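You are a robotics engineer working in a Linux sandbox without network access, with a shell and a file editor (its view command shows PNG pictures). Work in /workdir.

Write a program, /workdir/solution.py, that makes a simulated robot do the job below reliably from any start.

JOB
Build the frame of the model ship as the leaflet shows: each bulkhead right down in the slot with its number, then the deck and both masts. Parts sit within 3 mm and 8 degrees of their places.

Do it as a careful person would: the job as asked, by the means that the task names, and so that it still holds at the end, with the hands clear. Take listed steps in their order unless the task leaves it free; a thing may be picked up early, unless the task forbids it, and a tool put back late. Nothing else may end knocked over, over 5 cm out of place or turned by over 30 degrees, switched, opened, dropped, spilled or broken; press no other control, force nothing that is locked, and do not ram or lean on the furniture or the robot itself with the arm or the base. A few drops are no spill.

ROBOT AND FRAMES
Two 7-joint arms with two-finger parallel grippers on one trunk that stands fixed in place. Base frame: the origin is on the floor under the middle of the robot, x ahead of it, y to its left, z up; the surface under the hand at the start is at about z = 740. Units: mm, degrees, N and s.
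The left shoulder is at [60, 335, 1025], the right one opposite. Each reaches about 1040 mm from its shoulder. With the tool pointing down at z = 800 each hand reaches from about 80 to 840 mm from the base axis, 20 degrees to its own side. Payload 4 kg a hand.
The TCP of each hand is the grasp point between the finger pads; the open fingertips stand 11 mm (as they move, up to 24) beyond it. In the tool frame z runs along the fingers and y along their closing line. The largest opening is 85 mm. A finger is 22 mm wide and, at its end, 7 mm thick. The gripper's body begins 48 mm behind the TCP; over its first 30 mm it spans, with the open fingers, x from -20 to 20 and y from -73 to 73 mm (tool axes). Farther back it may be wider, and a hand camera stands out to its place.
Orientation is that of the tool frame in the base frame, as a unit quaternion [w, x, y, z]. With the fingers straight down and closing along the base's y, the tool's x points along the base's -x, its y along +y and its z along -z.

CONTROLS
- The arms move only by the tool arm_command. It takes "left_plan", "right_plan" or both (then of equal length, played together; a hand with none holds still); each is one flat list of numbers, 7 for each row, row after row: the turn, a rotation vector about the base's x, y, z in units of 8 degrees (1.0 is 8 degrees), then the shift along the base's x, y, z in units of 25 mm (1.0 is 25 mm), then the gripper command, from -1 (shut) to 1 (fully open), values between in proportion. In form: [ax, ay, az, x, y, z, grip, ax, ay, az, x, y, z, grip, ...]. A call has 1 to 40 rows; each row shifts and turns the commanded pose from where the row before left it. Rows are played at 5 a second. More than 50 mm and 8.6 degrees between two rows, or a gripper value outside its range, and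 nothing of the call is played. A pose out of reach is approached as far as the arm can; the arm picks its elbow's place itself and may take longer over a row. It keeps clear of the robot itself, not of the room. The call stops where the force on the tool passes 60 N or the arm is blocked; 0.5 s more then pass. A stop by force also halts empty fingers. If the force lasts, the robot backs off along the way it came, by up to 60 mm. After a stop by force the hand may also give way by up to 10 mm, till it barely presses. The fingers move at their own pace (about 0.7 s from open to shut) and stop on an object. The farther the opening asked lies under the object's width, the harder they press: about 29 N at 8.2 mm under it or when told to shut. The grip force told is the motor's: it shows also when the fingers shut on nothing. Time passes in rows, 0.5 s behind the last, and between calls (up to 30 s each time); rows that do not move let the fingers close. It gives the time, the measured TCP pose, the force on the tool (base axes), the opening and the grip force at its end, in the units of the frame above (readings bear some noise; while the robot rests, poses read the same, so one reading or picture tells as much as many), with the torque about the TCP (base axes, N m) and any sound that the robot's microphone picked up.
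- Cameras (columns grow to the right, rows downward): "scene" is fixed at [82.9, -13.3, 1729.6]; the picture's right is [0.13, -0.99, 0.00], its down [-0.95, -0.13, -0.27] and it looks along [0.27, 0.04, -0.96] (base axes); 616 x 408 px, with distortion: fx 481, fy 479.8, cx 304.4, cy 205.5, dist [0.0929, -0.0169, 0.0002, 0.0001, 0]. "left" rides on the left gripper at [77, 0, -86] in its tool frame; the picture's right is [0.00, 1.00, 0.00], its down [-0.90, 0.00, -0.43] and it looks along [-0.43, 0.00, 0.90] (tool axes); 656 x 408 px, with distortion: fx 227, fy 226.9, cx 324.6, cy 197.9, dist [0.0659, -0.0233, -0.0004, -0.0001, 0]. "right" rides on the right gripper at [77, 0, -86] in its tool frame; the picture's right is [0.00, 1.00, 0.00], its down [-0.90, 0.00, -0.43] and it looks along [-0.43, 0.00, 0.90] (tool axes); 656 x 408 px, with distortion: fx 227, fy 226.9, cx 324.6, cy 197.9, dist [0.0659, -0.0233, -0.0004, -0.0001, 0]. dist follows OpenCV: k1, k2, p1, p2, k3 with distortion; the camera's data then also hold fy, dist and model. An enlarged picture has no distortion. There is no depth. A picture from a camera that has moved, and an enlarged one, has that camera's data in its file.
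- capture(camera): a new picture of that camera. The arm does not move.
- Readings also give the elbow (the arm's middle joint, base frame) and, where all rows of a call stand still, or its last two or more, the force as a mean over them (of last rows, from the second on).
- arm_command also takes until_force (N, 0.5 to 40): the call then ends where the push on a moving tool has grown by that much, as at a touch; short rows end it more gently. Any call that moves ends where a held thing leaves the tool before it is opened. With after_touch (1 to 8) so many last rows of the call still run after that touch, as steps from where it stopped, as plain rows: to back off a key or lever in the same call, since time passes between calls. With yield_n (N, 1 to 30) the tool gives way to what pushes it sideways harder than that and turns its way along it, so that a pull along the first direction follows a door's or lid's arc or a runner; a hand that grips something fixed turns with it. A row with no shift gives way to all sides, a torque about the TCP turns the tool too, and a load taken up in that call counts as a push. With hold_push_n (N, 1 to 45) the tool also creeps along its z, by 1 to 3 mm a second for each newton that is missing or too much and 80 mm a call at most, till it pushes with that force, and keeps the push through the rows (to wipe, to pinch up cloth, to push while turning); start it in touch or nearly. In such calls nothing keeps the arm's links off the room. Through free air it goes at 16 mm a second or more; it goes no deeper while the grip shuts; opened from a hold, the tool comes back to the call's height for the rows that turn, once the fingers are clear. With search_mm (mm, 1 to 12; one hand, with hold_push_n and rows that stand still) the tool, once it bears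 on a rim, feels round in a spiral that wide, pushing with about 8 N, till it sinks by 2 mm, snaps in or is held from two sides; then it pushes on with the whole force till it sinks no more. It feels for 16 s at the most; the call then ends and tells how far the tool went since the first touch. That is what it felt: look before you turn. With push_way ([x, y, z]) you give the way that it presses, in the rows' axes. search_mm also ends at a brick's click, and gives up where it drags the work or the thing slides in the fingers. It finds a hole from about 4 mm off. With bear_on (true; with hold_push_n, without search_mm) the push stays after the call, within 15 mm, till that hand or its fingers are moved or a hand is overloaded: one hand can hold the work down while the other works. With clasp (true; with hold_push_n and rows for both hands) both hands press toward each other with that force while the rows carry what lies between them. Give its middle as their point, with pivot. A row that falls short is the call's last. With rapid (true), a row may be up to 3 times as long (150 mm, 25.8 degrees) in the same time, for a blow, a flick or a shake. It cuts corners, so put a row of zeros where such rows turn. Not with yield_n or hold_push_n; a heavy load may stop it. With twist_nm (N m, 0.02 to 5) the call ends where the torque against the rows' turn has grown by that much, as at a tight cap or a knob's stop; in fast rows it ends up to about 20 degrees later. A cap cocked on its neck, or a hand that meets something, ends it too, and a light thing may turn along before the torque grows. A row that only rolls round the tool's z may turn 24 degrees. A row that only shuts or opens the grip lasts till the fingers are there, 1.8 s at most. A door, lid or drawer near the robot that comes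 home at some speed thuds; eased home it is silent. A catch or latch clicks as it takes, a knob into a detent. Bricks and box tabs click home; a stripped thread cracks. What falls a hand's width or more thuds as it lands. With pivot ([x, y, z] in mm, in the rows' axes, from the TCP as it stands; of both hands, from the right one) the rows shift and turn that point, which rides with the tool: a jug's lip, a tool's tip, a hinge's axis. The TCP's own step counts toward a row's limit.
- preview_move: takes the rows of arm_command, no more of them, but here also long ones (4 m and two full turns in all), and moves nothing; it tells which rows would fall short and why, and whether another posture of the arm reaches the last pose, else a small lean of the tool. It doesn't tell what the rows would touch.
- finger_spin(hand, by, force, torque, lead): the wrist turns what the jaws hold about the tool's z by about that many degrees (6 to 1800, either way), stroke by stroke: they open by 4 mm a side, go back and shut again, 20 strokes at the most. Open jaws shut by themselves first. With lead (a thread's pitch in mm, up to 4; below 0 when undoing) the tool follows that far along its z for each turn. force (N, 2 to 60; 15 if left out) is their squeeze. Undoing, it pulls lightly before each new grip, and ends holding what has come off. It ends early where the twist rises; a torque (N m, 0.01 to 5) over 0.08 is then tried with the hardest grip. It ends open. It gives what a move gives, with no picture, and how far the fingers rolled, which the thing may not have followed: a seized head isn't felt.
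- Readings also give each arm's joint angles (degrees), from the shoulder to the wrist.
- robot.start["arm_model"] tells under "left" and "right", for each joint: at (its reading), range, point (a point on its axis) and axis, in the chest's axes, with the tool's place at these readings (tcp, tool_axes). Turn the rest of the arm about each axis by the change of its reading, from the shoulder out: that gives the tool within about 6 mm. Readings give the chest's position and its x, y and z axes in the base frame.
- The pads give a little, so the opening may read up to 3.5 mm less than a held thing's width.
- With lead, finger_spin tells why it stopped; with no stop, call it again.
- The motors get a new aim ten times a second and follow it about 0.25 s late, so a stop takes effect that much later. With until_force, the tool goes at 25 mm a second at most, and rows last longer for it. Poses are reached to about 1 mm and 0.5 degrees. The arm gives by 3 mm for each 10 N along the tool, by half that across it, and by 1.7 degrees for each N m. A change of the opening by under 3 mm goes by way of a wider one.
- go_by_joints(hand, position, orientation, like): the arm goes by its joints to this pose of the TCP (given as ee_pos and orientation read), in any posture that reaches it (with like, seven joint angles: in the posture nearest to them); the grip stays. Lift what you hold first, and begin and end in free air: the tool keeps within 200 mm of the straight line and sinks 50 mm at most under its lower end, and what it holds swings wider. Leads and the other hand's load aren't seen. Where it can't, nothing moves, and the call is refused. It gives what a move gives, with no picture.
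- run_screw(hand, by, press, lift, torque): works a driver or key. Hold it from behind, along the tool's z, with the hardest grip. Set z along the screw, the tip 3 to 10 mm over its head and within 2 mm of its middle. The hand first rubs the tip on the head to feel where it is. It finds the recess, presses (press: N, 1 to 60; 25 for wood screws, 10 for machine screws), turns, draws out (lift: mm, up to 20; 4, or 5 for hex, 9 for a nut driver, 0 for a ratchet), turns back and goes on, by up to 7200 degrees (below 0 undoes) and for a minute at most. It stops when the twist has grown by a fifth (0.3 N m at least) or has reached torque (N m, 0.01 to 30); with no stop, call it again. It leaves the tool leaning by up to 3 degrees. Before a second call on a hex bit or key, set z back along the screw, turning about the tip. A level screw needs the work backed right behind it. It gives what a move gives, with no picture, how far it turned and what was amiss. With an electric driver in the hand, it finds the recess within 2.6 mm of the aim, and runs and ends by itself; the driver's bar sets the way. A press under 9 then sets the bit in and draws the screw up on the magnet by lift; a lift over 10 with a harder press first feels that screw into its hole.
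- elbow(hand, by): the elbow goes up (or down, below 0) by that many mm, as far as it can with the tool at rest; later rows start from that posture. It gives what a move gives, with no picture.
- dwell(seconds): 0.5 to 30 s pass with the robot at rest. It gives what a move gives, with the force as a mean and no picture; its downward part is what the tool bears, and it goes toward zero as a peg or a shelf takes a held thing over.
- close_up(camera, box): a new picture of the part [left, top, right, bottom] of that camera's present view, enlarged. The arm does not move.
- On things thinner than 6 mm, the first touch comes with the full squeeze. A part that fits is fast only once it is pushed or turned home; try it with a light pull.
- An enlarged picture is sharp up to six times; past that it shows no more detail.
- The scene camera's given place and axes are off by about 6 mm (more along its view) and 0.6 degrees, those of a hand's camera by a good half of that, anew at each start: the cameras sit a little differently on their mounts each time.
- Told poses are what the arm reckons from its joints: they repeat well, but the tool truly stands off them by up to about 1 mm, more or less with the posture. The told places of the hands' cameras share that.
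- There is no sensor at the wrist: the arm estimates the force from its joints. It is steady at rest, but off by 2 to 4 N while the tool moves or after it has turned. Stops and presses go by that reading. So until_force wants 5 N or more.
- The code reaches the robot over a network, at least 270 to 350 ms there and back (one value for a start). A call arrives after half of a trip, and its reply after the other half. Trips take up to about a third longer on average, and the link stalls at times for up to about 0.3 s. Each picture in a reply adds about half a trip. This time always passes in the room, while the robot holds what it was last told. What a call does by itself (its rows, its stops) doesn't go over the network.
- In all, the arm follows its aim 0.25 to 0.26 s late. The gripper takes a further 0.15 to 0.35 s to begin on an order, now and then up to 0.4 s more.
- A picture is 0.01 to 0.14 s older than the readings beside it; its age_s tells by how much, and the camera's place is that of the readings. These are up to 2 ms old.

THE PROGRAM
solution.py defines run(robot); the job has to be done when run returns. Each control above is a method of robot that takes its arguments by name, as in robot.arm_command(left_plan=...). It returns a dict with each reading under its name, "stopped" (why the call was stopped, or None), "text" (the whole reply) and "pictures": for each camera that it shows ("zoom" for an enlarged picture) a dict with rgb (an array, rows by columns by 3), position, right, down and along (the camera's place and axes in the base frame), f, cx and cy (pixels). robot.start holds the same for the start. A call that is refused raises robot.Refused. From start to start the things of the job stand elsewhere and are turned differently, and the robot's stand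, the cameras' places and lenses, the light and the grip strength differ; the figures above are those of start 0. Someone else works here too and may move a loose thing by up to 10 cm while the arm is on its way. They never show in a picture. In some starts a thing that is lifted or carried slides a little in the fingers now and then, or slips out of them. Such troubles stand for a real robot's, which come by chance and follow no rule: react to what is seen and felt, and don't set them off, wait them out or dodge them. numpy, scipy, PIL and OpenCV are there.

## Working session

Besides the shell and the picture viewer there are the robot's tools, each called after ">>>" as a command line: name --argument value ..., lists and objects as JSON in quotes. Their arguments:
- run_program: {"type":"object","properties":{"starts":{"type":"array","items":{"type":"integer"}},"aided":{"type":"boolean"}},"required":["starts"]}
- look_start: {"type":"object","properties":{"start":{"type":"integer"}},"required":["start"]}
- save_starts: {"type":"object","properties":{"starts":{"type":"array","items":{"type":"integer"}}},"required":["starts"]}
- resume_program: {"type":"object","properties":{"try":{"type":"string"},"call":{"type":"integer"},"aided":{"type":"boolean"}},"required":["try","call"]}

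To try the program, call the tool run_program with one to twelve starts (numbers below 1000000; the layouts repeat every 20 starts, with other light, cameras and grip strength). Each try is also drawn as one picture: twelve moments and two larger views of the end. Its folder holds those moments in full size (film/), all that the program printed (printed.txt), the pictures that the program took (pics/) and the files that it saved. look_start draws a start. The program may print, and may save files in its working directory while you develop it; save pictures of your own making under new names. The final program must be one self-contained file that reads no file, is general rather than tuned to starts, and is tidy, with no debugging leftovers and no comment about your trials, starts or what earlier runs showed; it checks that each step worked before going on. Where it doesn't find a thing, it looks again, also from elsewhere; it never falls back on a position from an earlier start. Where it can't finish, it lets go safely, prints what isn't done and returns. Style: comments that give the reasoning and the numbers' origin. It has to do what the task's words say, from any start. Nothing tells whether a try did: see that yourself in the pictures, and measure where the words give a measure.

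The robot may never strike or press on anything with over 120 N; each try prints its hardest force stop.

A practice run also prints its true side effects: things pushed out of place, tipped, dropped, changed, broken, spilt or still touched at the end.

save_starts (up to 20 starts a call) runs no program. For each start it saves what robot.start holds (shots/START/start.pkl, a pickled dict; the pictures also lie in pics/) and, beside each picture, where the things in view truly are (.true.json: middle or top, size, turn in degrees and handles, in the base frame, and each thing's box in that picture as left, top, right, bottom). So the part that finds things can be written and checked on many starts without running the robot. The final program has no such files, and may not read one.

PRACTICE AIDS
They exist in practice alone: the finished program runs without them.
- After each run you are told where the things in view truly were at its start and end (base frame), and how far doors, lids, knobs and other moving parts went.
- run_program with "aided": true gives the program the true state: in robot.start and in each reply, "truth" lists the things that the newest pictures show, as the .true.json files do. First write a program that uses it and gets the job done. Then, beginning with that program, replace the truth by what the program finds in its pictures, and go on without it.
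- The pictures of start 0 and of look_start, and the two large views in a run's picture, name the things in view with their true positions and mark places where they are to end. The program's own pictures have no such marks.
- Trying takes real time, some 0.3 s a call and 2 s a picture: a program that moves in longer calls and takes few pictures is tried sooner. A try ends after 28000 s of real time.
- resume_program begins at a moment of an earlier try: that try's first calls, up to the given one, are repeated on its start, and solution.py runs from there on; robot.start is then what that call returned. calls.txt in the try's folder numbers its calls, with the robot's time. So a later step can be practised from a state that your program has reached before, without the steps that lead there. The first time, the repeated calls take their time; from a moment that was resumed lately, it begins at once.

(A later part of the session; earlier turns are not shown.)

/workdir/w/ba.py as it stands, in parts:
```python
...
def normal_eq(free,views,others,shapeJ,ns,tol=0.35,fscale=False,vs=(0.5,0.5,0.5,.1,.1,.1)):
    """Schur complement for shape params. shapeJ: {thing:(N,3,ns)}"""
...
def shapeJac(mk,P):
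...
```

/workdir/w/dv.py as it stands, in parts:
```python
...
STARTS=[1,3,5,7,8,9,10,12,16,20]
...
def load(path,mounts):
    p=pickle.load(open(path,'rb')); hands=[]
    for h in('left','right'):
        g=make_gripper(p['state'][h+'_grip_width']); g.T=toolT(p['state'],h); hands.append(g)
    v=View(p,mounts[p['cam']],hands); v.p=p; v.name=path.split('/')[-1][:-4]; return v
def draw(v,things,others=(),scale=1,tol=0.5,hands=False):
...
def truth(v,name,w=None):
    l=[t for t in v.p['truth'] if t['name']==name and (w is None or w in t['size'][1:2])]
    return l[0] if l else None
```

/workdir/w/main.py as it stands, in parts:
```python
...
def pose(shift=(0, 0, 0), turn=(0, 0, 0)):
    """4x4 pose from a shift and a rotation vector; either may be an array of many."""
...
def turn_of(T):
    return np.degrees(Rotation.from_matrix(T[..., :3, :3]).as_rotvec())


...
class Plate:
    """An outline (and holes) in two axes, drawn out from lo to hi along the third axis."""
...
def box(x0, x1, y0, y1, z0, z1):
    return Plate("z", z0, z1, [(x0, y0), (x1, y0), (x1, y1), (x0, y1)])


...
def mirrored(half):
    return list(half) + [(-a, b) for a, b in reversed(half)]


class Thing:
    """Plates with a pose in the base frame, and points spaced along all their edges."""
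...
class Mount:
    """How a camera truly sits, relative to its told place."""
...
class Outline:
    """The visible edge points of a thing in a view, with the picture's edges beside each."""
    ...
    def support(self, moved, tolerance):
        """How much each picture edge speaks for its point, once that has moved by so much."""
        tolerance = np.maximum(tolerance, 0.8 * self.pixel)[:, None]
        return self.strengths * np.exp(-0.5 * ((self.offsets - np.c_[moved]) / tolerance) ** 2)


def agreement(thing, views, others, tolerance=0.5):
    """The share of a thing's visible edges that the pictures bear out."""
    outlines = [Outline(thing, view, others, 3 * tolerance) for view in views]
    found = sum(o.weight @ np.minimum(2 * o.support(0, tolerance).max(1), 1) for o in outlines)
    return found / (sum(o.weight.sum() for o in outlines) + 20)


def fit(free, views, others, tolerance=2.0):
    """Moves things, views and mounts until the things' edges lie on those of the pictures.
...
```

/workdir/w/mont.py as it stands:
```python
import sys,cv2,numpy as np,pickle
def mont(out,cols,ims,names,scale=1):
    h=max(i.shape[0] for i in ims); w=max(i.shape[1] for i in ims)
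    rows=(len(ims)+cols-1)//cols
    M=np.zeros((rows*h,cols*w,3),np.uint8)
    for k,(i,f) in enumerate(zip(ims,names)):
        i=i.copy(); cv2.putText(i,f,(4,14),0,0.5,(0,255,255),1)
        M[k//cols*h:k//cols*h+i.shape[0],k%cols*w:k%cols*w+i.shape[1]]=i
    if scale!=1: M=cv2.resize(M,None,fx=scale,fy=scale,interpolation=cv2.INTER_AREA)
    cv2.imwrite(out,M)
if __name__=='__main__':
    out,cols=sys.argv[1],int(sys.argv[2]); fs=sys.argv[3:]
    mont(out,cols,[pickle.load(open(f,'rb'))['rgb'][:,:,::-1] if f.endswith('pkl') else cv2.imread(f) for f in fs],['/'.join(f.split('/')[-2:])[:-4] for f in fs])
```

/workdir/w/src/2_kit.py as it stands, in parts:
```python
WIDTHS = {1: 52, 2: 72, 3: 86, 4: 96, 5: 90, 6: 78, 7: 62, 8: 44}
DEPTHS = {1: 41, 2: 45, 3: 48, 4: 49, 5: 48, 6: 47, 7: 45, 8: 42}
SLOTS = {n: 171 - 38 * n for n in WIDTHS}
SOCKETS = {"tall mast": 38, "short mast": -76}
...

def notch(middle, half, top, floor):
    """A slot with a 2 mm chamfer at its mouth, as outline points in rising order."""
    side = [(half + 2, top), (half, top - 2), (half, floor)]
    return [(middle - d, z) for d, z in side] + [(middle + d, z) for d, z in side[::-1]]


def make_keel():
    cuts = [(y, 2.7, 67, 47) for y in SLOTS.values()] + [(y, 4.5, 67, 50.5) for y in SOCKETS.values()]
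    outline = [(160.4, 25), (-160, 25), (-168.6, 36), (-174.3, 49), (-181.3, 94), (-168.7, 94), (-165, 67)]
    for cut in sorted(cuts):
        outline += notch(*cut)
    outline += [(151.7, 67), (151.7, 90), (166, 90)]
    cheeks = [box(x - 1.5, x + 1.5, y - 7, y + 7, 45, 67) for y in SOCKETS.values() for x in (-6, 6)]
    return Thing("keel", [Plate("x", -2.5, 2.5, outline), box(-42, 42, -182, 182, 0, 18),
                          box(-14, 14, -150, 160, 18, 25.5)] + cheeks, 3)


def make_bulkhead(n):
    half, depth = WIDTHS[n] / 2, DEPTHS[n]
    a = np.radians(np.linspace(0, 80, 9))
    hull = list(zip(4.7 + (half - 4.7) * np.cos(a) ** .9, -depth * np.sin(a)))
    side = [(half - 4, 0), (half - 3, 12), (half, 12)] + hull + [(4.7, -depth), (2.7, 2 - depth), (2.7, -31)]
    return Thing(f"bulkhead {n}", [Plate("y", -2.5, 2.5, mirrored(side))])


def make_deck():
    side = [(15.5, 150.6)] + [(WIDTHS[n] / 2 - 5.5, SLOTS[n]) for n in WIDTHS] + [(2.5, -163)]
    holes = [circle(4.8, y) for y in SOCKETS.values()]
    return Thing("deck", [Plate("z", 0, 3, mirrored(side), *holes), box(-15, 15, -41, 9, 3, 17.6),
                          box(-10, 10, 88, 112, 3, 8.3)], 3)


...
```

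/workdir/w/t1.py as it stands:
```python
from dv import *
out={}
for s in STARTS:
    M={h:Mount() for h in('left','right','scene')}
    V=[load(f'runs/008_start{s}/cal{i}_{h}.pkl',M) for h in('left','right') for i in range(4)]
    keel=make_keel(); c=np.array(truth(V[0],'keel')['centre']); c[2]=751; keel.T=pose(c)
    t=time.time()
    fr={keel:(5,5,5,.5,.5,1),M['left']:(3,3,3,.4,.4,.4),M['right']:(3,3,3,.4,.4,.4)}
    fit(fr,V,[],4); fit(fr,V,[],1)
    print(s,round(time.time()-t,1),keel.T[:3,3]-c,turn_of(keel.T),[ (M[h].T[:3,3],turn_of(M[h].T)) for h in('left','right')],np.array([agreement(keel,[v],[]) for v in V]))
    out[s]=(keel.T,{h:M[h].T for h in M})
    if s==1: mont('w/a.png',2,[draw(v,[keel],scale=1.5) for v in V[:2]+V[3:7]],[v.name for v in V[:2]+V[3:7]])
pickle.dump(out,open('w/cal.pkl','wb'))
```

View /workdir/w/a.png

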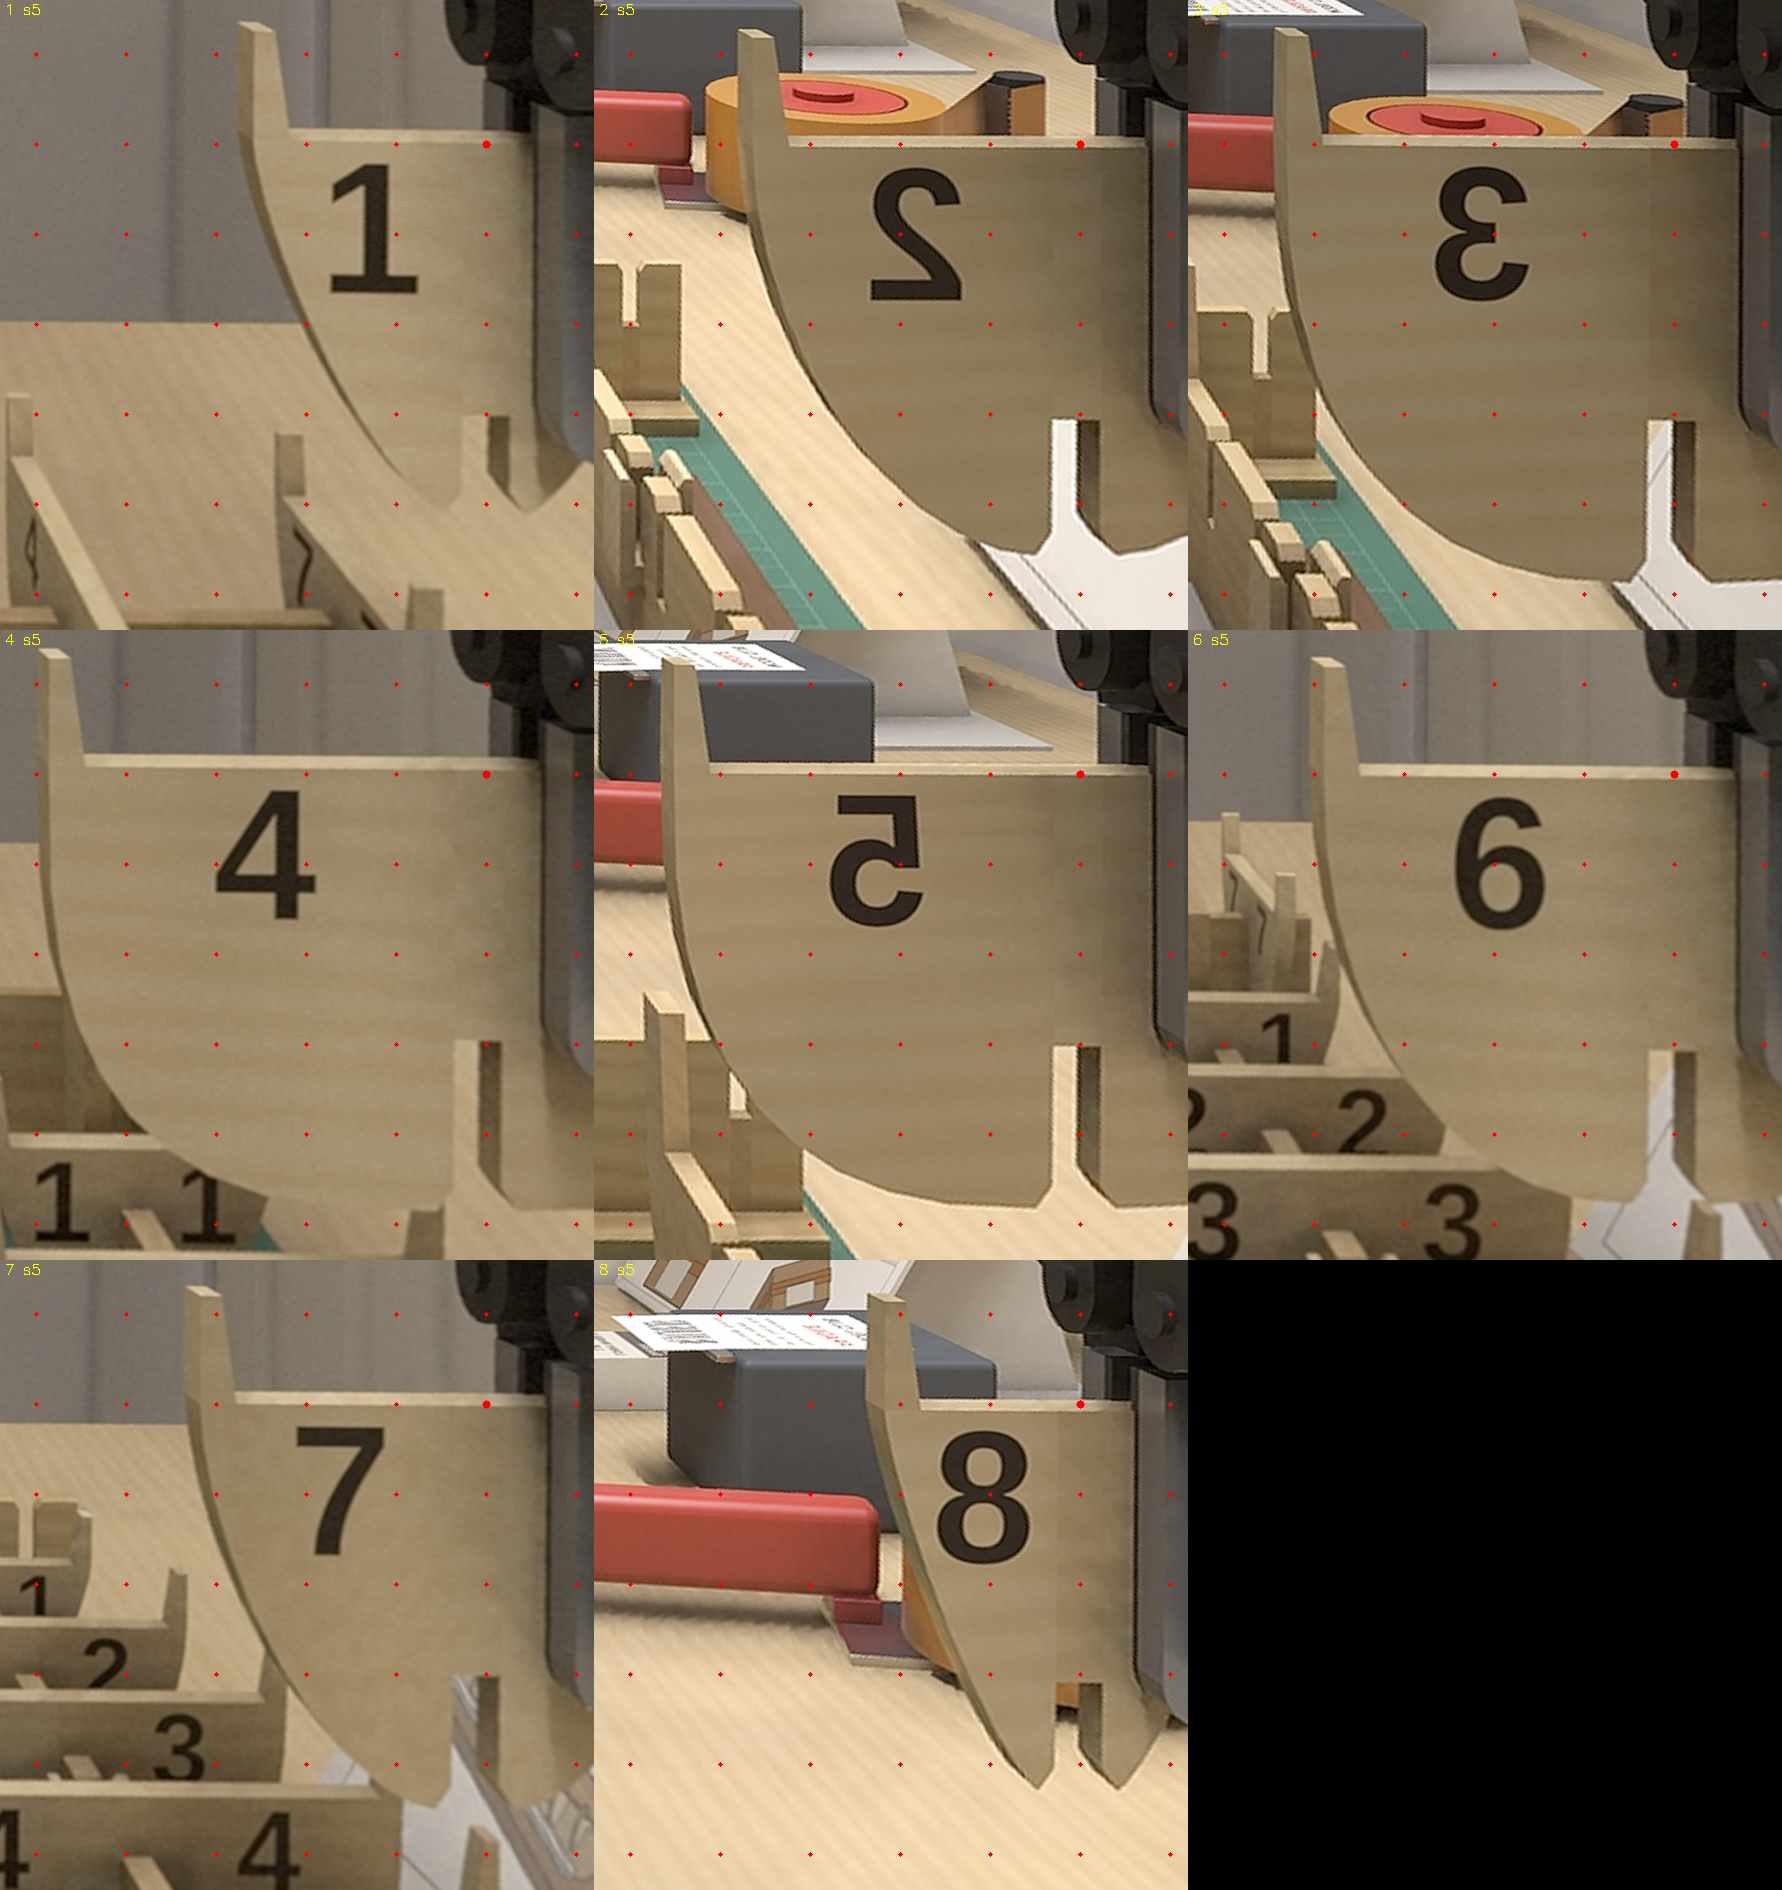

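```bash
cd /workdir && python3 - <<'E'
p='w/src/2_kit.py'; s=open(p).read()
a=s.index('def notch'); b=s.index('def make_bulkhead')
s=s[:a]+'''def notch(middle, half, top, floor):
    """A slot with a chamfered mouth, as outline points from left to right."""
    side = [(half + 1.7, top), (half, top - 2.6), (half, floor)]
    return [(middle - d, z) for d, z in side] + [(middle + d, z) for d, z in side[::-1]]


def make_keel():
    cuts = [(y, 2.7, 68, 48) for y in SLOTS.values()] + [(y, 4.4, 68, 50) for y in SOCKETS.values()]
    outline = [(160.3, 25), (-158.5, 25), (-167.3, 36), (-173.2, 49), (-177.7, 67), (-181, 94.3),
               (-168.8, 94.3), (-165, 68)]
    for cut in sorted(cuts):
        outline += notch(*cut)
    outline += [(152, 68), (152, 91.3), (166, 91.3)]
    cheek = [(4.4, 46), (7.6, 46), (7.6, 68), (5.6, 68), (4.4, 65.4)]
    cheeks = [Plate("y", y - 7, y + 7, [(s * x, z) for x, z in cheek])
              for y in SOCKETS.values() for s in (1, -1)]
    stand, rails = box(-41.4, 41.4, -181.5, 181.5, -8, 19.2), box(-13.3, 13.3, -150.3, 160.3, 19.2, 25.5)
    return Thing("keel", [Plate("x", -2.6, 2.6, outline), stand, rails] + cheeks, 3)


'''+s[b:]
open(p,'w').write(s)
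E
cat >> w/dv.py <<'E'
def mounts(s):
    cal=pickle.load(open('/workdir/w/cal.pkl','rb')); M={h:Mount() for h in('left','right','scene')}
    for h in M: M[h].T=cal[s][1][h]
    return M,cal[s][0]
E
sed -i 's/fit(fr,V,\[\],4); fit(fr,V,\[\],1)/board=Thing("b",[box(-208,72,-330,330,-11,0)],20);board.T=keel.T;fit(fr,V,[board],4); fit(fr,V,[board],1)/; s/keel:(5,5,5,.5,.5,1)/keel:(5,5,5,.03,.03,1)/' w/t1.py && python3 w/t1.py | sed 's/array//g' | cut -c1-60
cat > w/t4.py <<'E'
from ba import *
from types import SimpleNamespace as NS
E0={1:1.5,2:1.15,3:.87,4:.75,5:.8,6:1,7:1.3,8:1.7}
keel=make_keel(); board=Thing("b",[box(-208,72,-330,330,-11,0)],20); L=[]
for n in range(1,9):
    def mk(P):
        p=NS(**P); half=p.half; a=np.linspace(0,np.pi/2,10)
        hull=list(zip(p.m+(half-p.m)*np.abs(np.cos(a))**p.p,-p.d*np.sin(a)**p.q))
        side=[(half-p.h0,0),(half-p.h1,p.hh),(half,p.hh)]+hull+[(p.sl,2.6-p.d),(p.sl,-p.sd)]
        return Thing('b',[Plate('y',-p.t,p.t,mirrored(side))])
    P=dict(half=WIDTHS[n]/2,m=4.4,p=E0[n],q=E0[n],d=DEPTHS[n],h0=4,h1=2.5,hh=12,sl=2.7,sd=30,t=2.5)
    P={k:v+np.random.rand()*.01 for k,v in P.items()}
    D=[]
    for s in STARTS:
        M,KT=mounts(s)
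        for names in(['hov_o','hov_h'],['in_o'],['high']):
            V=[load(f'runs/008_start{s}/b{n}_{k}.pkl',M) for k in names]
            t=truth(V[0],'bulkhead',WIDTHS[n])
            if not t or t['tilt']: continue
            c=np.array(t['centre'],float); c[2]+=(DEPTHS[n]+12)/2-12
            D.append((V,[v.T for v in V],pose(c),KT))
    for it in range(5):
        th,J=shapeJac(mk,P); A=np.eye(len(P))*2; b=np.zeros(len(P)); R=0; res=[]
        for V,T0,T,KT in D:
            for v,t0 in zip(V,T0): v.T=t0
            th.T=T; keel.T=board.T=KT
            fr={keel:(1,1,.3,.03,.03,.2),th:(1,1,1,.5,.5,.5)}
            fit(fr,V,[keel,board,th],1)
            S,bb,r=normal_eq(fr,V,[keel,board,th],{th:J},len(P),tol=.7 if it<2 else .35); A+=S; b+=bb; R=R+r
            if 'in_o' in V[0].name: rel=inv(keel.T)@th.T; res.append(np.r_[rel[:3,3]-[0,SLOTS[n],78],turn_of(rel),agreement(th,V,[keel])])
        d=np.linalg.solve(A,b); P={k:P[k]+x for k,x in zip(P,d)}
    print(n,np.sqrt(R[0]/R[1]).round(3),{k:round(float(v),2) for k,v in P.items()},'\n   ',np.mean(res,0),np.std(res,0))
    L.append(draw(V[0],[th],[keel],tol=.3,hands=True))
mont('w/a.png',3,L,['']*8)
E
python3 w/t4.py
```

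```text
1 0.5 [-0.8   0.2  -0.11] [-0.02 -0.01 -0.06] [(([ 0.87,  0.
3 2.4 [-0.41 -0.13  1.45] [-0.01 -0.04  0.01] [(([ 3.3 ,  2.
5 0.4 [-0.52 -0.1  -0.2 ] [ 0.   -0.   -0.09] [(([ 0.9 ,  0.
7 0.4 [-0.37  0.4   0.11] [ 0.02 -0.03  0.11] [(([-1.22, -1.
8 0.4 [-0.78  0.27  1.12] [ 0.02 -0.01  0.01] [(([-2.81,  2.
9 0.5 [-0.28  0.5   1.21] [ 0.   -0.08 -0.  ] [(([-3.27,  3.
10 0.4 [-0.46  0.39  0.51] [ 0.02 -0.02 -0.03] [(([ 3.95,  2
12 0.4 [-0.27  0.56  1.55] [ 0.04 -0.02  0.  ] [(([ 0.7 , -0
16 0.5 [-0.33 -0.26  0.45] [-0.   -0.01  0.03] [(([-2.88, -2
20 0.4 [0.17 0.33 0.43] [ 0.   -0.02 -0.04] [(([-3.43, -3.49
1 0.209 {'half': 26.05, 'm': 4.38, 'p': 1.44, 'q': 1.53, 'd': 41.21, 'h0': 4.04, 'h1': 2.34, 'hh': 12.1, 'sl': 2.68, 'sd': 30.16, 't': 2.57} 
    [ 0.48  0.39 -0.64 -0.01  0.13 -0.42  0.88] [0.12 0.22 0.15 0.02 0.04 0.08 0.01]
2 0.211 {'half': 36.0, 'm': 4.38, 'p': 1.09, 'q': 1.13, 'd': 45.01, 'h0': 3.96, 'h1': 2.3, 'hh': 12.08, 'sl': 2.69, 'sd': 30.08, 't': 2.57} 
    [ 0.47 -1.04 -0.82 -0.1   0.12  0.19  0.79] [0.11 0.18 0.12 0.05 0.05 0.19 0.03]
3 0.209 {'half': 42.98, 'm': 4.42, 'p': 0.81, 'q': 0.85, 'd': 47.99, 'h0': 3.99, 'h1': 2.33, 'hh': 12.08, 'sl': 2.7, 'sd': 30.08, 't': 2.57} 
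    [ 0.3  -0.69 -0.57 -0.07  0.04  0.14  0.7 ] [0.15 0.27 0.17 0.07 0.05 0.06 0.04]
4 0.215 {'half': 47.93, 'm': 4.27, 'p': 0.67, 'q': 0.7, 'd': 49.1, 'h0': 4.02, 'h1': 2.33, 'hh': 12.08, 'sl': 2.63, 'sd': 30.15, 't': 2.56} 
    [ 0.19  0.05 -0.22  0.01  0.1  -0.28  0.85] [0.14 0.2  0.12 0.02 0.06 0.16 0.03]
5 0.196 {'half': 44.98, 'm': 4.43, 'p': 0.76, 'q': 0.78, 'd': 48.11, 'h0': 4.03, 'h1': 2.39, 'hh': 12.09, 'sl': 2.68, 'sd': 30.14, 't': 2.56} 
    [ 0.38 -0.71 -0.65 -0.13 -0.    0.17  0.66] [0.13 0.21 0.13 0.05 0.06 0.09 0.03]
6 0.215 {'half': 38.97, 'm': 4.39, 'p': 0.94, 'q': 0.96, 'd': 47.16, 'h0': 4.04, 'h1': 2.32, 'hh': 12.07, 'sl': 2.65, 'sd': 30.16, 't': 2.57} 
    [ 0.24  0.22 -0.37  0.01  0.15 -0.32  0.87] [0.22 0.27 0.29 0.07 0.05 0.14 0.01]
7 0.207 {'half': 31.01, 'm': 4.35, 'p': 1.22, 'q': 1.26, 'd': 45.16, 'h0': 4.0, 'h1': 2.31, 'hh': 12.11, 'sl': 2.65, 'sd': 30.15, 't': 2.58} 
    [ 0.37  0.51 -0.33  0.06  0.16 -0.35  0.83] [0.16 0.23 0.14 0.03 0.03 0.11 0.02]
8 0.198 {'half': 21.93, 'm': 4.5, 'p': 1.67, 'q': 1.54, 'd': 42.23, 'h0': 3.99, 'h1': 2.3, 'hh': 12.03, 'sl': 2.59, 'sd': 30.1, 't': 2.58} 
    [ 0.5  -0.82 -0.83 -0.05 -0.07  0.11  0.72] [0.14 0.38 0.28 0.03 0.09 0.15 0.02]
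```

View /workdir/w/a.png

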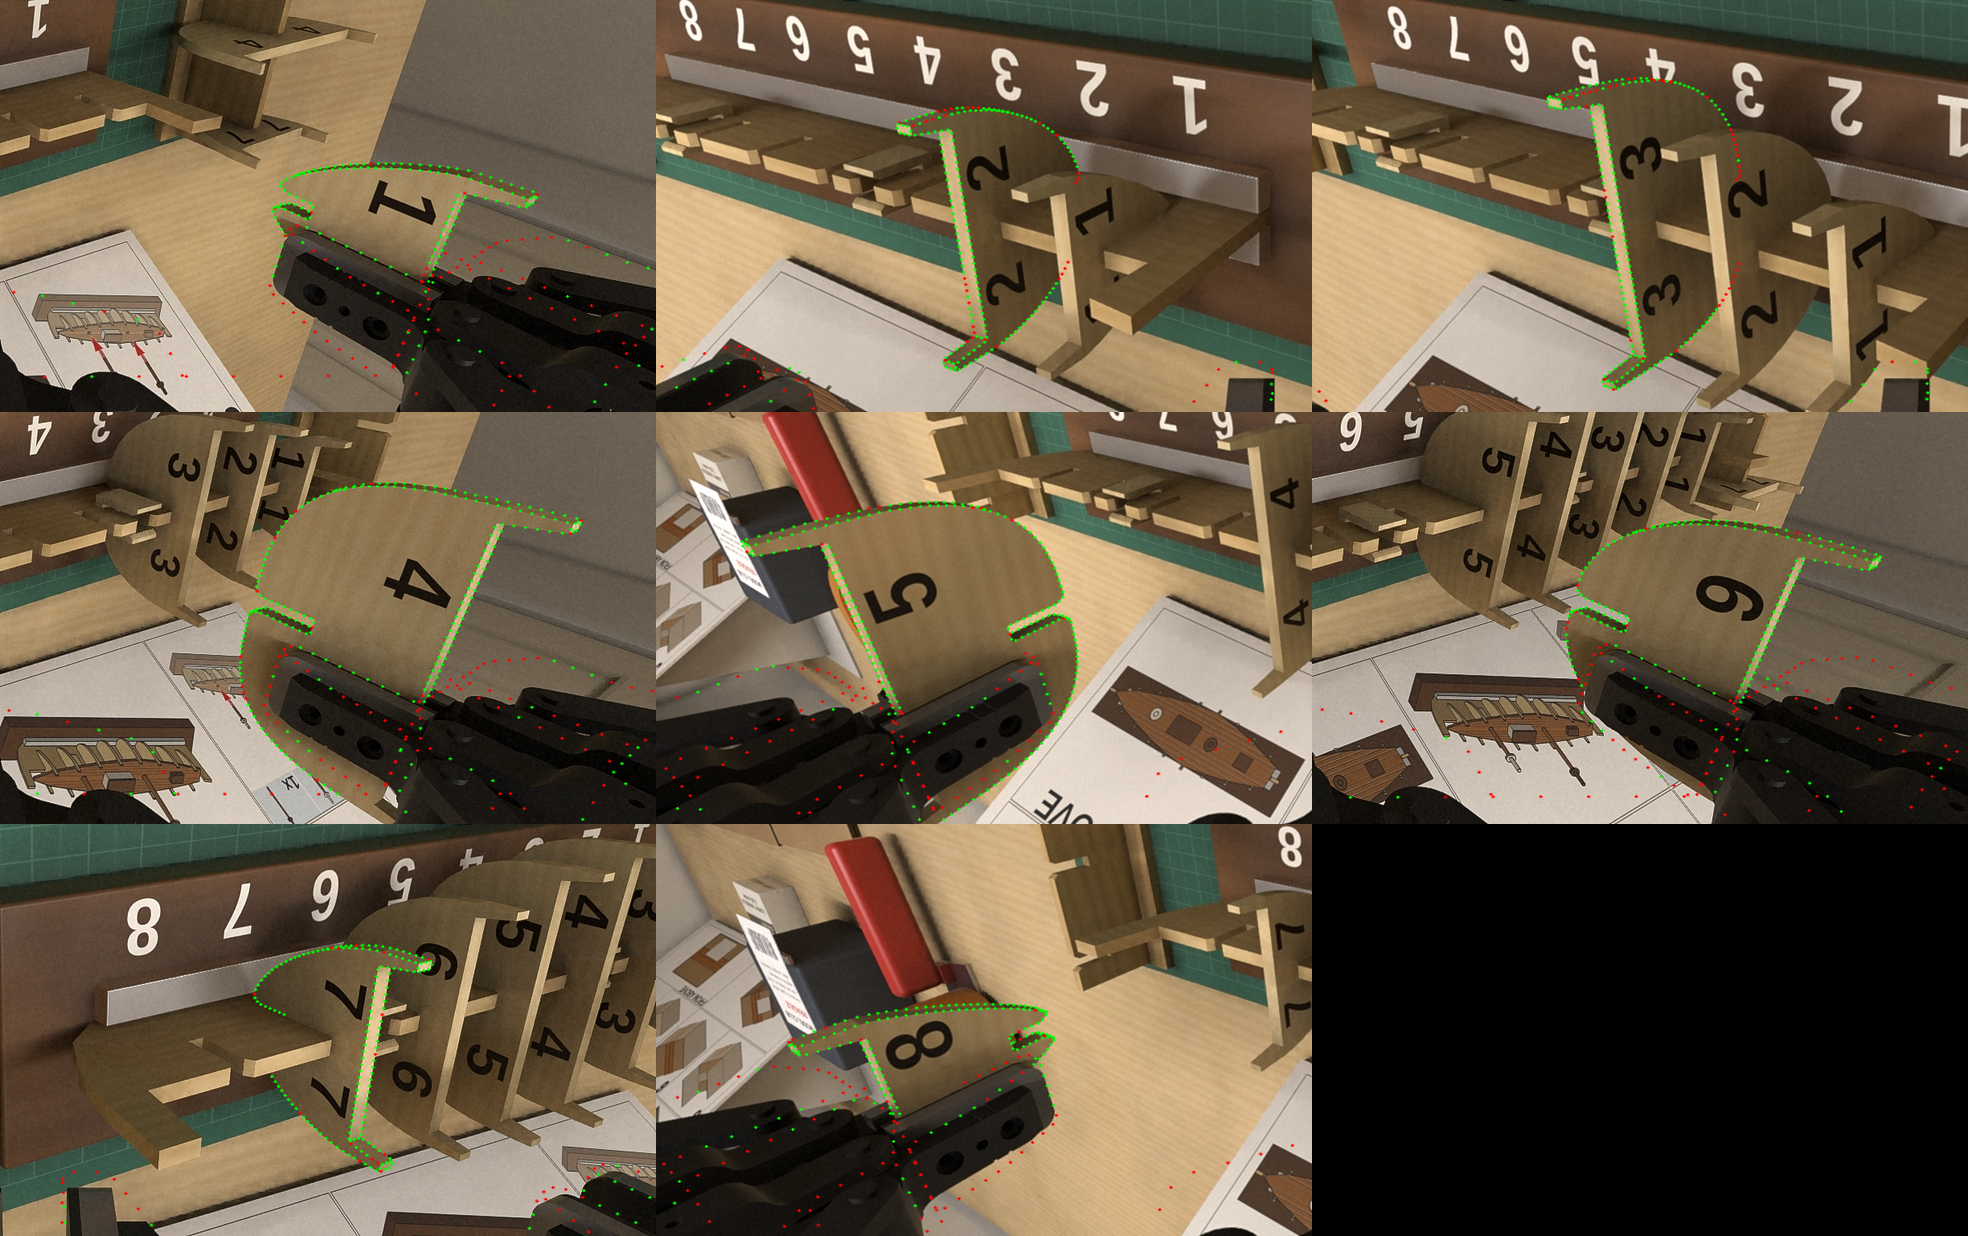

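```bash
cd /workdir && python3 - <<'E'
p='w/src/2_kit.py'; s=open(p).read()
a=s.index('def make_bulkhead'); b=s.index('def make_deck')
s=s[:a]+'''def make_bulkhead(n):
    half, depth, power = WIDTHS[n] / 2, DEPTHS[n], POWERS[n]
    angles = np.linspace(0, np.pi / 2, 10)
    hull = list(zip(4.4 + (half - 4.4) * np.cos(angles) ** power, -depth * np.sin(angles) ** power))
    side = [(half - 4, 0), (half - 2.3, 12), (half, 12)] + hull + [(2.7, 2.6 - depth), (2.7, -30)]
    return Thing(f"bulkhead {n}", [Plate("y", -2.55, 2.55, mirrored(side))])


'''+s[b:]
s=s.replace("SLOTS = ","POWERS = {1: 1.48, 2: 1.11, 3: 0.83, 4: 0.69, 5: 0.77, 6: 0.95, 7: 1.24, 8: 1.6}\nSLOTS = ",1)
open(p,'w').write(s)
E
cat > w/t5.py <<'E'
from dv import *
# residual lens test: linear fit of f-scale, aspect, cx, cy, k1 with free view poses
keel=make_keel(); board=Thing("b",[box(-208,72,-330,330,-11,0)],20)
for s in STARTS:
    M,KT=mounts(s); keel.T=board.T=KT
    for h in('left','right'):
        V=[load(f'runs/008_start{s}/{n}_{h}.pkl',M) for n in('cal0','cal1','cal2','cal3','rack','wide')]+[load(f'runs/008_start{s}/{n}.pkl',M) for n in ({'left':['b1_hov_h','b2_hov_o'],'right':['b1_hov_o','b1_in_o','b2_hov_h']}[h])]
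        A=np.eye(5)*1e-6;b=np.zeros(5)
        for v in V:
            k2={keel:(1e-3,)*6,v:(2,2,2,.5,.5,.5)}; fit(k2,[v],[board],1.5)
            o=Outline(keel,v,[board],1.5); su=o.support(0,.4); vo=su.sum(1)+1e-9; w=o.weight/10*vo/(vo+.2)/np.maximum(.3,.7*o.pixel)**2; r=(su*o.offsets).sum(1)/vo
            d=o.pixels-v.K[:2,2]; g=o.across*o.pixel[:,None]; r2=(d**2).sum(1)/v.f**2
            J=np.c_[(g*d).sum(1)/100,g[:,1]*d[:,1]/100,g*v.f/227,(g*d).sum(1)*r2/100,o.by_camera]
            H=J.T@(J*w[:,None])+np.diag([0]*5+[.25]*3+[4]*3); bb=J.T@(w*r); bb[5:]=0
            A+=H[:5,:5]-H[:5,5:]@np.linalg.solve(H[5:,5:],H[5:,:5]); b+=bb[:5]
        print(s,h,np.linalg.solve(A,b),np.sqrt(np.diag(inv(A))))
E
python3 w/t5.py
```

```text
1 left [ 0.76  0.68 -0.66 -7.    0.74] [0.29 0.1  0.53 0.57 0.18]
1 right [ 0.27 -0.18 -0.02  2.26 -0.15] [0.27 0.1  0.51 0.55 0.18]
3 left [ 0.53  0.52 -0.58 -4.73  0.5 ] [0.29 0.11 0.53 0.57 0.18]
3 right [ 0.6   0.3   0.53 -3.21  0.42] [0.27 0.1  0.52 0.55 0.19]
5 left [ 0.87  0.1  -1.9  -1.87  0.42] [0.28 0.1  0.52 0.57 0.19]
5 right [ 0.41  0.06 -0.08  0.29  0.05] [0.27 0.1  0.52 0.55 0.17]
7 left [ 0.57 -0.01 -2.18 -0.16  0.31] [0.27 0.1  0.53 0.57 0.2 ]
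7 right [ 0.8   0.4   1.54 -3.51  0.49] [0.28 0.1  0.52 0.55 0.17]
8 left [ 0.68 -0.02 -2.23  0.09  0.19] [0.29 0.11 0.53 0.57 0.19]
8 right [ 0.96  0.67  1.79 -7.32  0.93] [0.27 0.11 0.53 0.56 0.19]
9 left [ 1.32  0.12 -2.76 -2.25  0.4 ] [0.28 0.1  0.53 0.57 0.18]
9 right [ 0.74  0.48  0.1  -4.61  0.45] [0.27 0.1  0.51 0.54 0.19]
10 left [ 1.46  0.9  -2.46 -9.06  1.04] [0.29 0.11 0.53 0.57 0.18]
10 right [ 0.77  0.68  0.37 -5.99  0.65] [0.27 0.11 0.52 0.55 0.19]
12 left [ 1.2   0.71 -2.13 -7.31  0.88] [0.29 0.1  0.53 0.57 0.18]
12 right [ 0.41  0.35  0.4  -3.65  0.42] [0.27 0.1  0.52 0.55 0.19]
16 left [ 1.06  0.42 -1.49 -4.37  0.64] [0.28 0.1  0.54 0.57 0.2 ]
16 right [ 0.63 -0.33  1.1   3.83 -0.19] [0.28 0.1  0.51 0.54 0.17]
20 left [ 1.6   0.35 -3.19 -4.85  0.87] [0.28 0.1  0.54 0.57 0.19]
20 right [ 0.28 -0.02 -0.14  0.78 -0.07] [0.27 0.1  0.51 0.54 0.19]
```

```bash
cd /workdir && python3 - <<'E'
import pickle,numpy as np
np.set_printoptions(precision=3,suppress=True,linewidth=200)
from scipy.spatial.transform import Rotation as Rot
for s in [1,3,5,7,8,9,10,12,16]:
    d=pickle.load(open(f'shots/{s}/start.pkl','rb'))
    for h in('left','right'):
        p=d['pictures'][h]; z=pickle.load(open(f'runs/008_start{s}/wide_{h}.pkl','rb'))
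        def rel(p,st):
            q=st[h+'_orientation']; R=Rot.from_quat([q[1],q[2],q[3],q[0]]).as_matrix()
            return np.r_[R.T@(p['position']-st[h+'_ee_pos']),R.T@p['along']]
        print(s,h,p['rgb'].shape[:2],p['f'],p['fy'],p['cx'],p['cy'],p['dist'][:2],'| zoom',z['rgb'].shape[:2],z['f'],z['cx'],z['cy'],rel(z,z['state']))
E
grep close_up runs/008_start1/calls.txt | head -4; ls runs/008_start1/ | grep -v pkl; python3 -c "
import pickle;print(pickle.load(open('/workdir/runs/008_start1/cal0_left.pkl','rb'))['state']['text'][:300])"
```

```text
1 left (408, 656) 227.0 226.9 324.6 197.9 [ 0.066 -0.023] | zoom (412, 656) 223.2 322.0 197.6 [ 77.143   0.229 -85.493  -0.43   -0.      0.903]
1 right (408, 656) 227.0 226.9 324.6 197.9 [ 0.066 -0.023] | zoom (412, 656) 223.2 322.0 197.6 [ 76.528  -0.252 -86.354  -0.429   0.      0.903]
3 left (408, 656) 227.0 226.9 324.6 197.9 [ 0.066 -0.023] | zoom (412, 656) 223.2 322.0 197.6 [ 76.601   0.094 -85.7    -0.431   0.      0.903]
3 right (408, 656) 227.0 226.9 324.6 197.9 [ 0.066 -0.023] | zoom (412, 656) 223.2 322.0 197.6 [ 76.772  -0.136 -86.048  -0.432   0.001   0.902]
5 left (408, 656) 227.0 226.9 324.6 197.9 [ 0.066 -0.023] | zoom (412, 656) 223.2 322.0 197.6 [ 77.     -0.258 -85.3    -0.43    0.001   0.903]
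5 right (408, 656) 227.0 226.9 324.6 197.9 [ 0.066 -0.023] | zoom (412, 656) 223.2 322.0 197.6 [ 76.426   0.232 -86.853  -0.429  -0.001   0.903]
7 left (408, 656) 227.0 226.9 324.6 197.9 [ 0.066 -0.023] | zoom (412, 656) 223.2 322.0 197.6 [ 77.071   0.629 -85.347  -0.431   0.001   0.903]
7 right (408, 656) 227.0 226.9 324.6 197.9 [ 0.066 -0.023] | zoom (412, 656) 223.2 322.0 197.6 [ 76.755   0.126 -86.408  -0.431   0.      0.903]
8 left (408, 656) 227.0 226.9 324.6 197.9 [ 0.066 -0.023] | zoom (412, 656) 223.2 322.0 197.6 [ 77.072   0.304 -85.348  -0.429   0.      0.903]
8 right (408, 656) 227.0 226.9 324.6 197.9 [ 0.066 -0.023] | zoom (412, 656) 223.2 322.0 197.6 [ 76.572  -0.253 -86.247  -0.43    0.001   0.903]
9 left (408, 656) 227.0 226.9 324.6 197.9 [ 0.066 -0.023] | zoom (412, 656) 223.2 322.0 197.6 [ 76.9    -0.7   -85.5    -0.433   0.      0.901]
9 right (408, 656) 227.0 226.9 324.6 197.9 [ 0.066 -0.023] | zoom (412, 656) 223.2 322.0 197.6 [ 76.627  -0.453 -86.153  -0.431  -0.001   0.902]
10 left (408, 656) 227.0 226.9 324.6 197.9 [ 0.066 -0.023] | zoom (412, 656) 223.2 322.0 197.6 [ 76.5     0.257 -85.702  -0.43    0.002   0.903]
10 right (408, 656) 227.0 226.9 324.6 197.9 [ 0.066 -0.023] | zoom (412, 656) 223.2 322.0 197.6 [ 76.273  -0.073 -86.248  -0.43    0.001   0.903]
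12 left (408, 656) 227.0 226.9 324.6 197.9 [ 0.066 -0.023] | zoom (412, 656) 223.2 322.0 197.6 [ 76.658  -0.766 -85.505  -0.43    0.002   0.903]
12 right (408, 656) 227.0 226.9 324.6 197.9 [ 0.066 -0.023] | zoom (412, 656) 223.2 322.0 197.6 [ 76.329  -0.022 -86.053  -0.43    0.001   0.903]
16 left (408, 656) 227.0 226.9 324.6 197.9 [ 0.066 -0.023] | zoom (412, 656) 223.2 322.0 197.6 [ 77.344  -0.163 -85.591  -0.43    0.      0.903]
16 right (408, 656) 227.0 226.9 324.6 197.9 [ 0.066 -0.023] | zoom (412, 656) 223.2 322.0 197.6 [ 76.772   0.244 -85.946  -0.429  -0.001   0.903]
3 4.6 s close_up
4 5.1 s close_up
5 5.7 s close_up
7 8.8 s close_up
calls.txt
film
film.png
log.txt
printed.txt
solution.py
t: 8.4
left_ee_pos: [433.8, 39.4, 891.1]
left_orientation: [0.257, -0.001, 0.966, 0.002]
left_wrist_force: [0.6, -0.4, 0.0]
left_torque: [0.18, 0.43, -0.01]
left_grip_width: 85.2
left_grip_force: 0.2
left_joint angles: [47.6, 24.6, -6.9, 117.8, 57.0, 32.2, 78.4]
left_elbow: [181.9, 204.9, 1408.1]
ri
```

```bash
cd /workdir && sed -i 's/; bb\[5:\]=0//; s/b+=bb\[:5\]/b+=bb[:5]-H[:5,5:]@np.linalg.solve(H[5:,5:],bb[5:])/' w/t5.py && python3 w/t5.py | cut -c1-45
```

```text
1 left [ 0.11  0.   -0.64  0.29  0.06] [0.29 
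1 right [-0.07  0.02  0.3   0.03 -0.01] [0.27
3 left [-0.05  0.03 -0.53  0.4   0.04] [0.29 
3 right [-0.01  0.01  0.41 -0.07  0.04] [0.27
5 left [ 0.19  0.01 -0.61 -0.43  0.13] [0.28 
5 right [-0.04  0.08  0.4  -0.06  0.03] [0.27
7 left [ 0.06 -0.02 -0.5   0.16  0.09] [0.27 
7 right [-0.04  0.08  0.62  0.05  0.08] [0.28
8 left [ 0.06 -0.01 -0.57  0.3  -0.01] [0.29 
8 right [-0.05  0.04  0.64 -0.05  0.12] [0.27
9 left [ 0.18 -0.03 -0.62  0.04 -0.02] [0.28 
9 right [-0.01  0.07  0.35  0.04 -0.05] [0.27
10 left [-0.    0.07 -0.46  0.45  0.02] [0.29
10 right [-0.07  0.05  0.42  0.04  0.01] [0.2
12 left [-0.02  0.06 -0.56  0.5   0.06] [0.29
12 right [ 0.05  0.02  0.6  -0.22  0.02] [0.2
16 left [ 0.06  0.03 -0.44  0.42  0.04] [0.28
16 right [ 0.05  0.01  0.49  0.1  -0.05] [0.2
20 left [ 0.09 -0.   -0.67  0.22  0.14] [0.28
20 right [-0.02  0.06  0.24 -0.05 -0.04] [0.2
```

```bash
cd /workdir && cat > w/t6.py <<'E'
from dv import *
keel=make_keel(); board=Thing("b",[box(-208,72,-330,330,-11,0)],20)
ALL={'left':[],'right':[]}
for s in STARTS:
    M,KT=mounts(s)
    for h in('left','right'):
        V=[load(f'runs/008_start{s}/{n}_{h}.pkl',M) for n in('cal0','cal1','cal2','cal3','wide')]+[load(f'runs/008_start{s}/{n}.pkl',M) for n in ({'left':['b1_hov_h','b2_hov_o'],'right':['b2_hov_h','b1_hov_o']}[h])]
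        c=np.array(truth(V[0],'keel')['centre']); c[2]=751; keel.T=board.T=pose(c)
        R=[]
        for v in V:
            T0=v.T
            for i in range(3): fit({keel:(1e-3,)*6,v:(5,5,5,2,2,2)},[v],[board],2 if i==0 else .6)
            D=inv(T0)@v.camera; R.append(np.r_[D[:3,3],turn_of(D)])
        R=np.array(R); ALL[h].append(R-R[:4].mean(0))
        print(s,h,R[:4].mean(0),'cal',np.r_[M[h].T[:3,3],turn_of(M[h].T)])
for h in ALL: print(h,'\n',np.c_[np.mean(ALL[h],0),np.std(ALL[h],0)])
E
python3 w/t6.py
```

```text
1 left [ 0.52  0.02 -0.47  0.12 -0.19  0.31] cal [ 0.87  0.1  -0.45  0.18 -0.22  0.34]
1 right [ 0.77  3.59 -3.05  0.23 -0.16  0.2 ] cal [ 0.62  3.48 -3.12  0.26 -0.19  0.25]
3 left [ 3.2   1.53 -0.99 -0.    0.09  0.04] cal [ 3.3   2.23 -2.21  0.02  0.09  0.01]
3 right [-0.4  -1.06  3.64  0.29 -0.43  0.15] cal [-0.59 -0.15  2.42  0.33 -0.41  0.15]
5 left [ 0.6   0.06 -4.14  0.32  0.33 -0.03] cal [ 0.9   0.27 -4.01  0.43  0.26  0.04]
5 right [ 2.18  0.02 -5.73  0.18  0.05  0.04] cal [ 2.07  0.08 -5.59  0.25 -0.    0.12]
7 left [-1.35 -1.74 -3.44  0.29 -0.06  0.16] cal [-1.22 -1.48 -3.54  0.34 -0.01  0.05]
7 right [ 4.86  0.91  0.08  0.22 -0.23 -0.09] cal [ 4.7   1.1  -0.06  0.29 -0.16 -0.17]
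8 left [-3.13  1.82 -3.81  0.11  0.33  0.39] cal [-2.81  2.66 -4.79  0.2   0.33  0.37]
8 right [ 2.54 -1.74  8.25  0.34  0.03 -0.09] cal [ 2.35 -1.12  7.15  0.39  0.04 -0.09]
9 left [-3.57  2.97 -2.22  0.29 -0.1   0.04] cal [-3.27  3.8  -3.15  0.33 -0.12  0.01]
9 right [-2.07 -0.53  0.97  0.13 -0.35  0.2 ] cal [-2.11  0.09 -0.08  0.18 -0.32  0.21]
10 left [3.73 1.95 0.23 0.26 0.26 0.23] cal [ 3.95  2.41 -0.21  0.31  0.24  0.25]
10 right [ 3.53  3.19  1.91 -0.01 -0.5  -0.2 ] cal [ 3.48  3.65  1.41  0.11 -0.51 -0.16]
12 left [ 0.5  -1.54 -0.69  0.14 -0.27 -0.06] cal [ 0.7  -0.3  -1.93  0.22 -0.26 -0.08]
12 right [ 0.67 -0.71  3.52 -0.17 -0.35 -0.04] cal [ 0.67  0.2   2.19 -0.08 -0.33 -0.03]
16 left [-2.89 -2.99 -1.63  0.13  0.06  0.06] cal [-2.88 -2.54 -2.06  0.22  0.08  0.02]
16 right [-2.11 -1.62 -3.64  0.06 -0.36 -0.07] cal [-2.28 -0.97 -3.94  0.16 -0.34 -0.09]
20 left [-3.53 -4.17 -1.13 -0.02 -0.06 -0.05] cal [-3.43 -3.49 -1.37  0.07 -0.08 -0.03]
20 right [ 1.34 -1.77 -4.99  0.3  -0.38  0.05] cal [ 1.47 -1.36 -5.27  0.36 -0.39  0.09]
left 
 [[ 0.5  -1.47  0.34 -0.48 -0.17 -0.07  0.32  0.44  0.27  0.11  0.03  0.04]
 [ 0.1   0.51  0.26  0.22 -0.11 -0.06  0.3   0.3   0.23  0.08  0.04  0.02]
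 [-0.84  0.57 -0.35  0.16  0.28  0.16  0.25  0.27  0.14  0.06  0.05  0.03]
 [ 0.24  0.4  -0.26  0.1   0.01 -0.03  0.39  0.48  0.28  0.13  0.04  0.04]
 [-1.91 -0.47 -4.76 -0.17  0.41 -0.    0.62  1.11  1.57  0.19  0.11  0.08]
 [-0.33  0.13  0.27  0.08  0.02  0.    0.4   0.34  0.32  0.09  0.07  0.04]
 [-1.03  1.11  1.61  0.33 -0.02 -0.28  1.17  3.47  0.86  0.96  0.25  0.49]]
right 
 [[-0.73 -0.94  0.19 -0.25  0.14  0.07  0.22  0.41  0.28  0.11  0.04  0.05]
 [-0.72  0.87  0.47  0.26  0.14  0.05  0.3   0.15  0.13  0.1   0.07  0.03]
 [ 1.15 -0.14 -0.09 -0.12 -0.26 -0.17  0.25  0.24  0.16  0.07  0.06  0.04]
 [ 0.31  0.21 -0.57  0.11 -0.01  0.05  0.38  0.32  0.24  0.09  0.08  0.05]
 [ 1.63  0.54 -3.5  -0.05 -0.21 -0.01  0.62  1.02  0.9   0.2   0.14  0.05]
 [-1.82 -0.01  0.5   0.    0.48  0.08  0.29  0.35  0.13  0.1   0.08  0.04]
 [-0.77 -0.14  1.   -0.11  0.12  0.08  0.35  0.28  0.41  0.08  0.07  0.04]]
```

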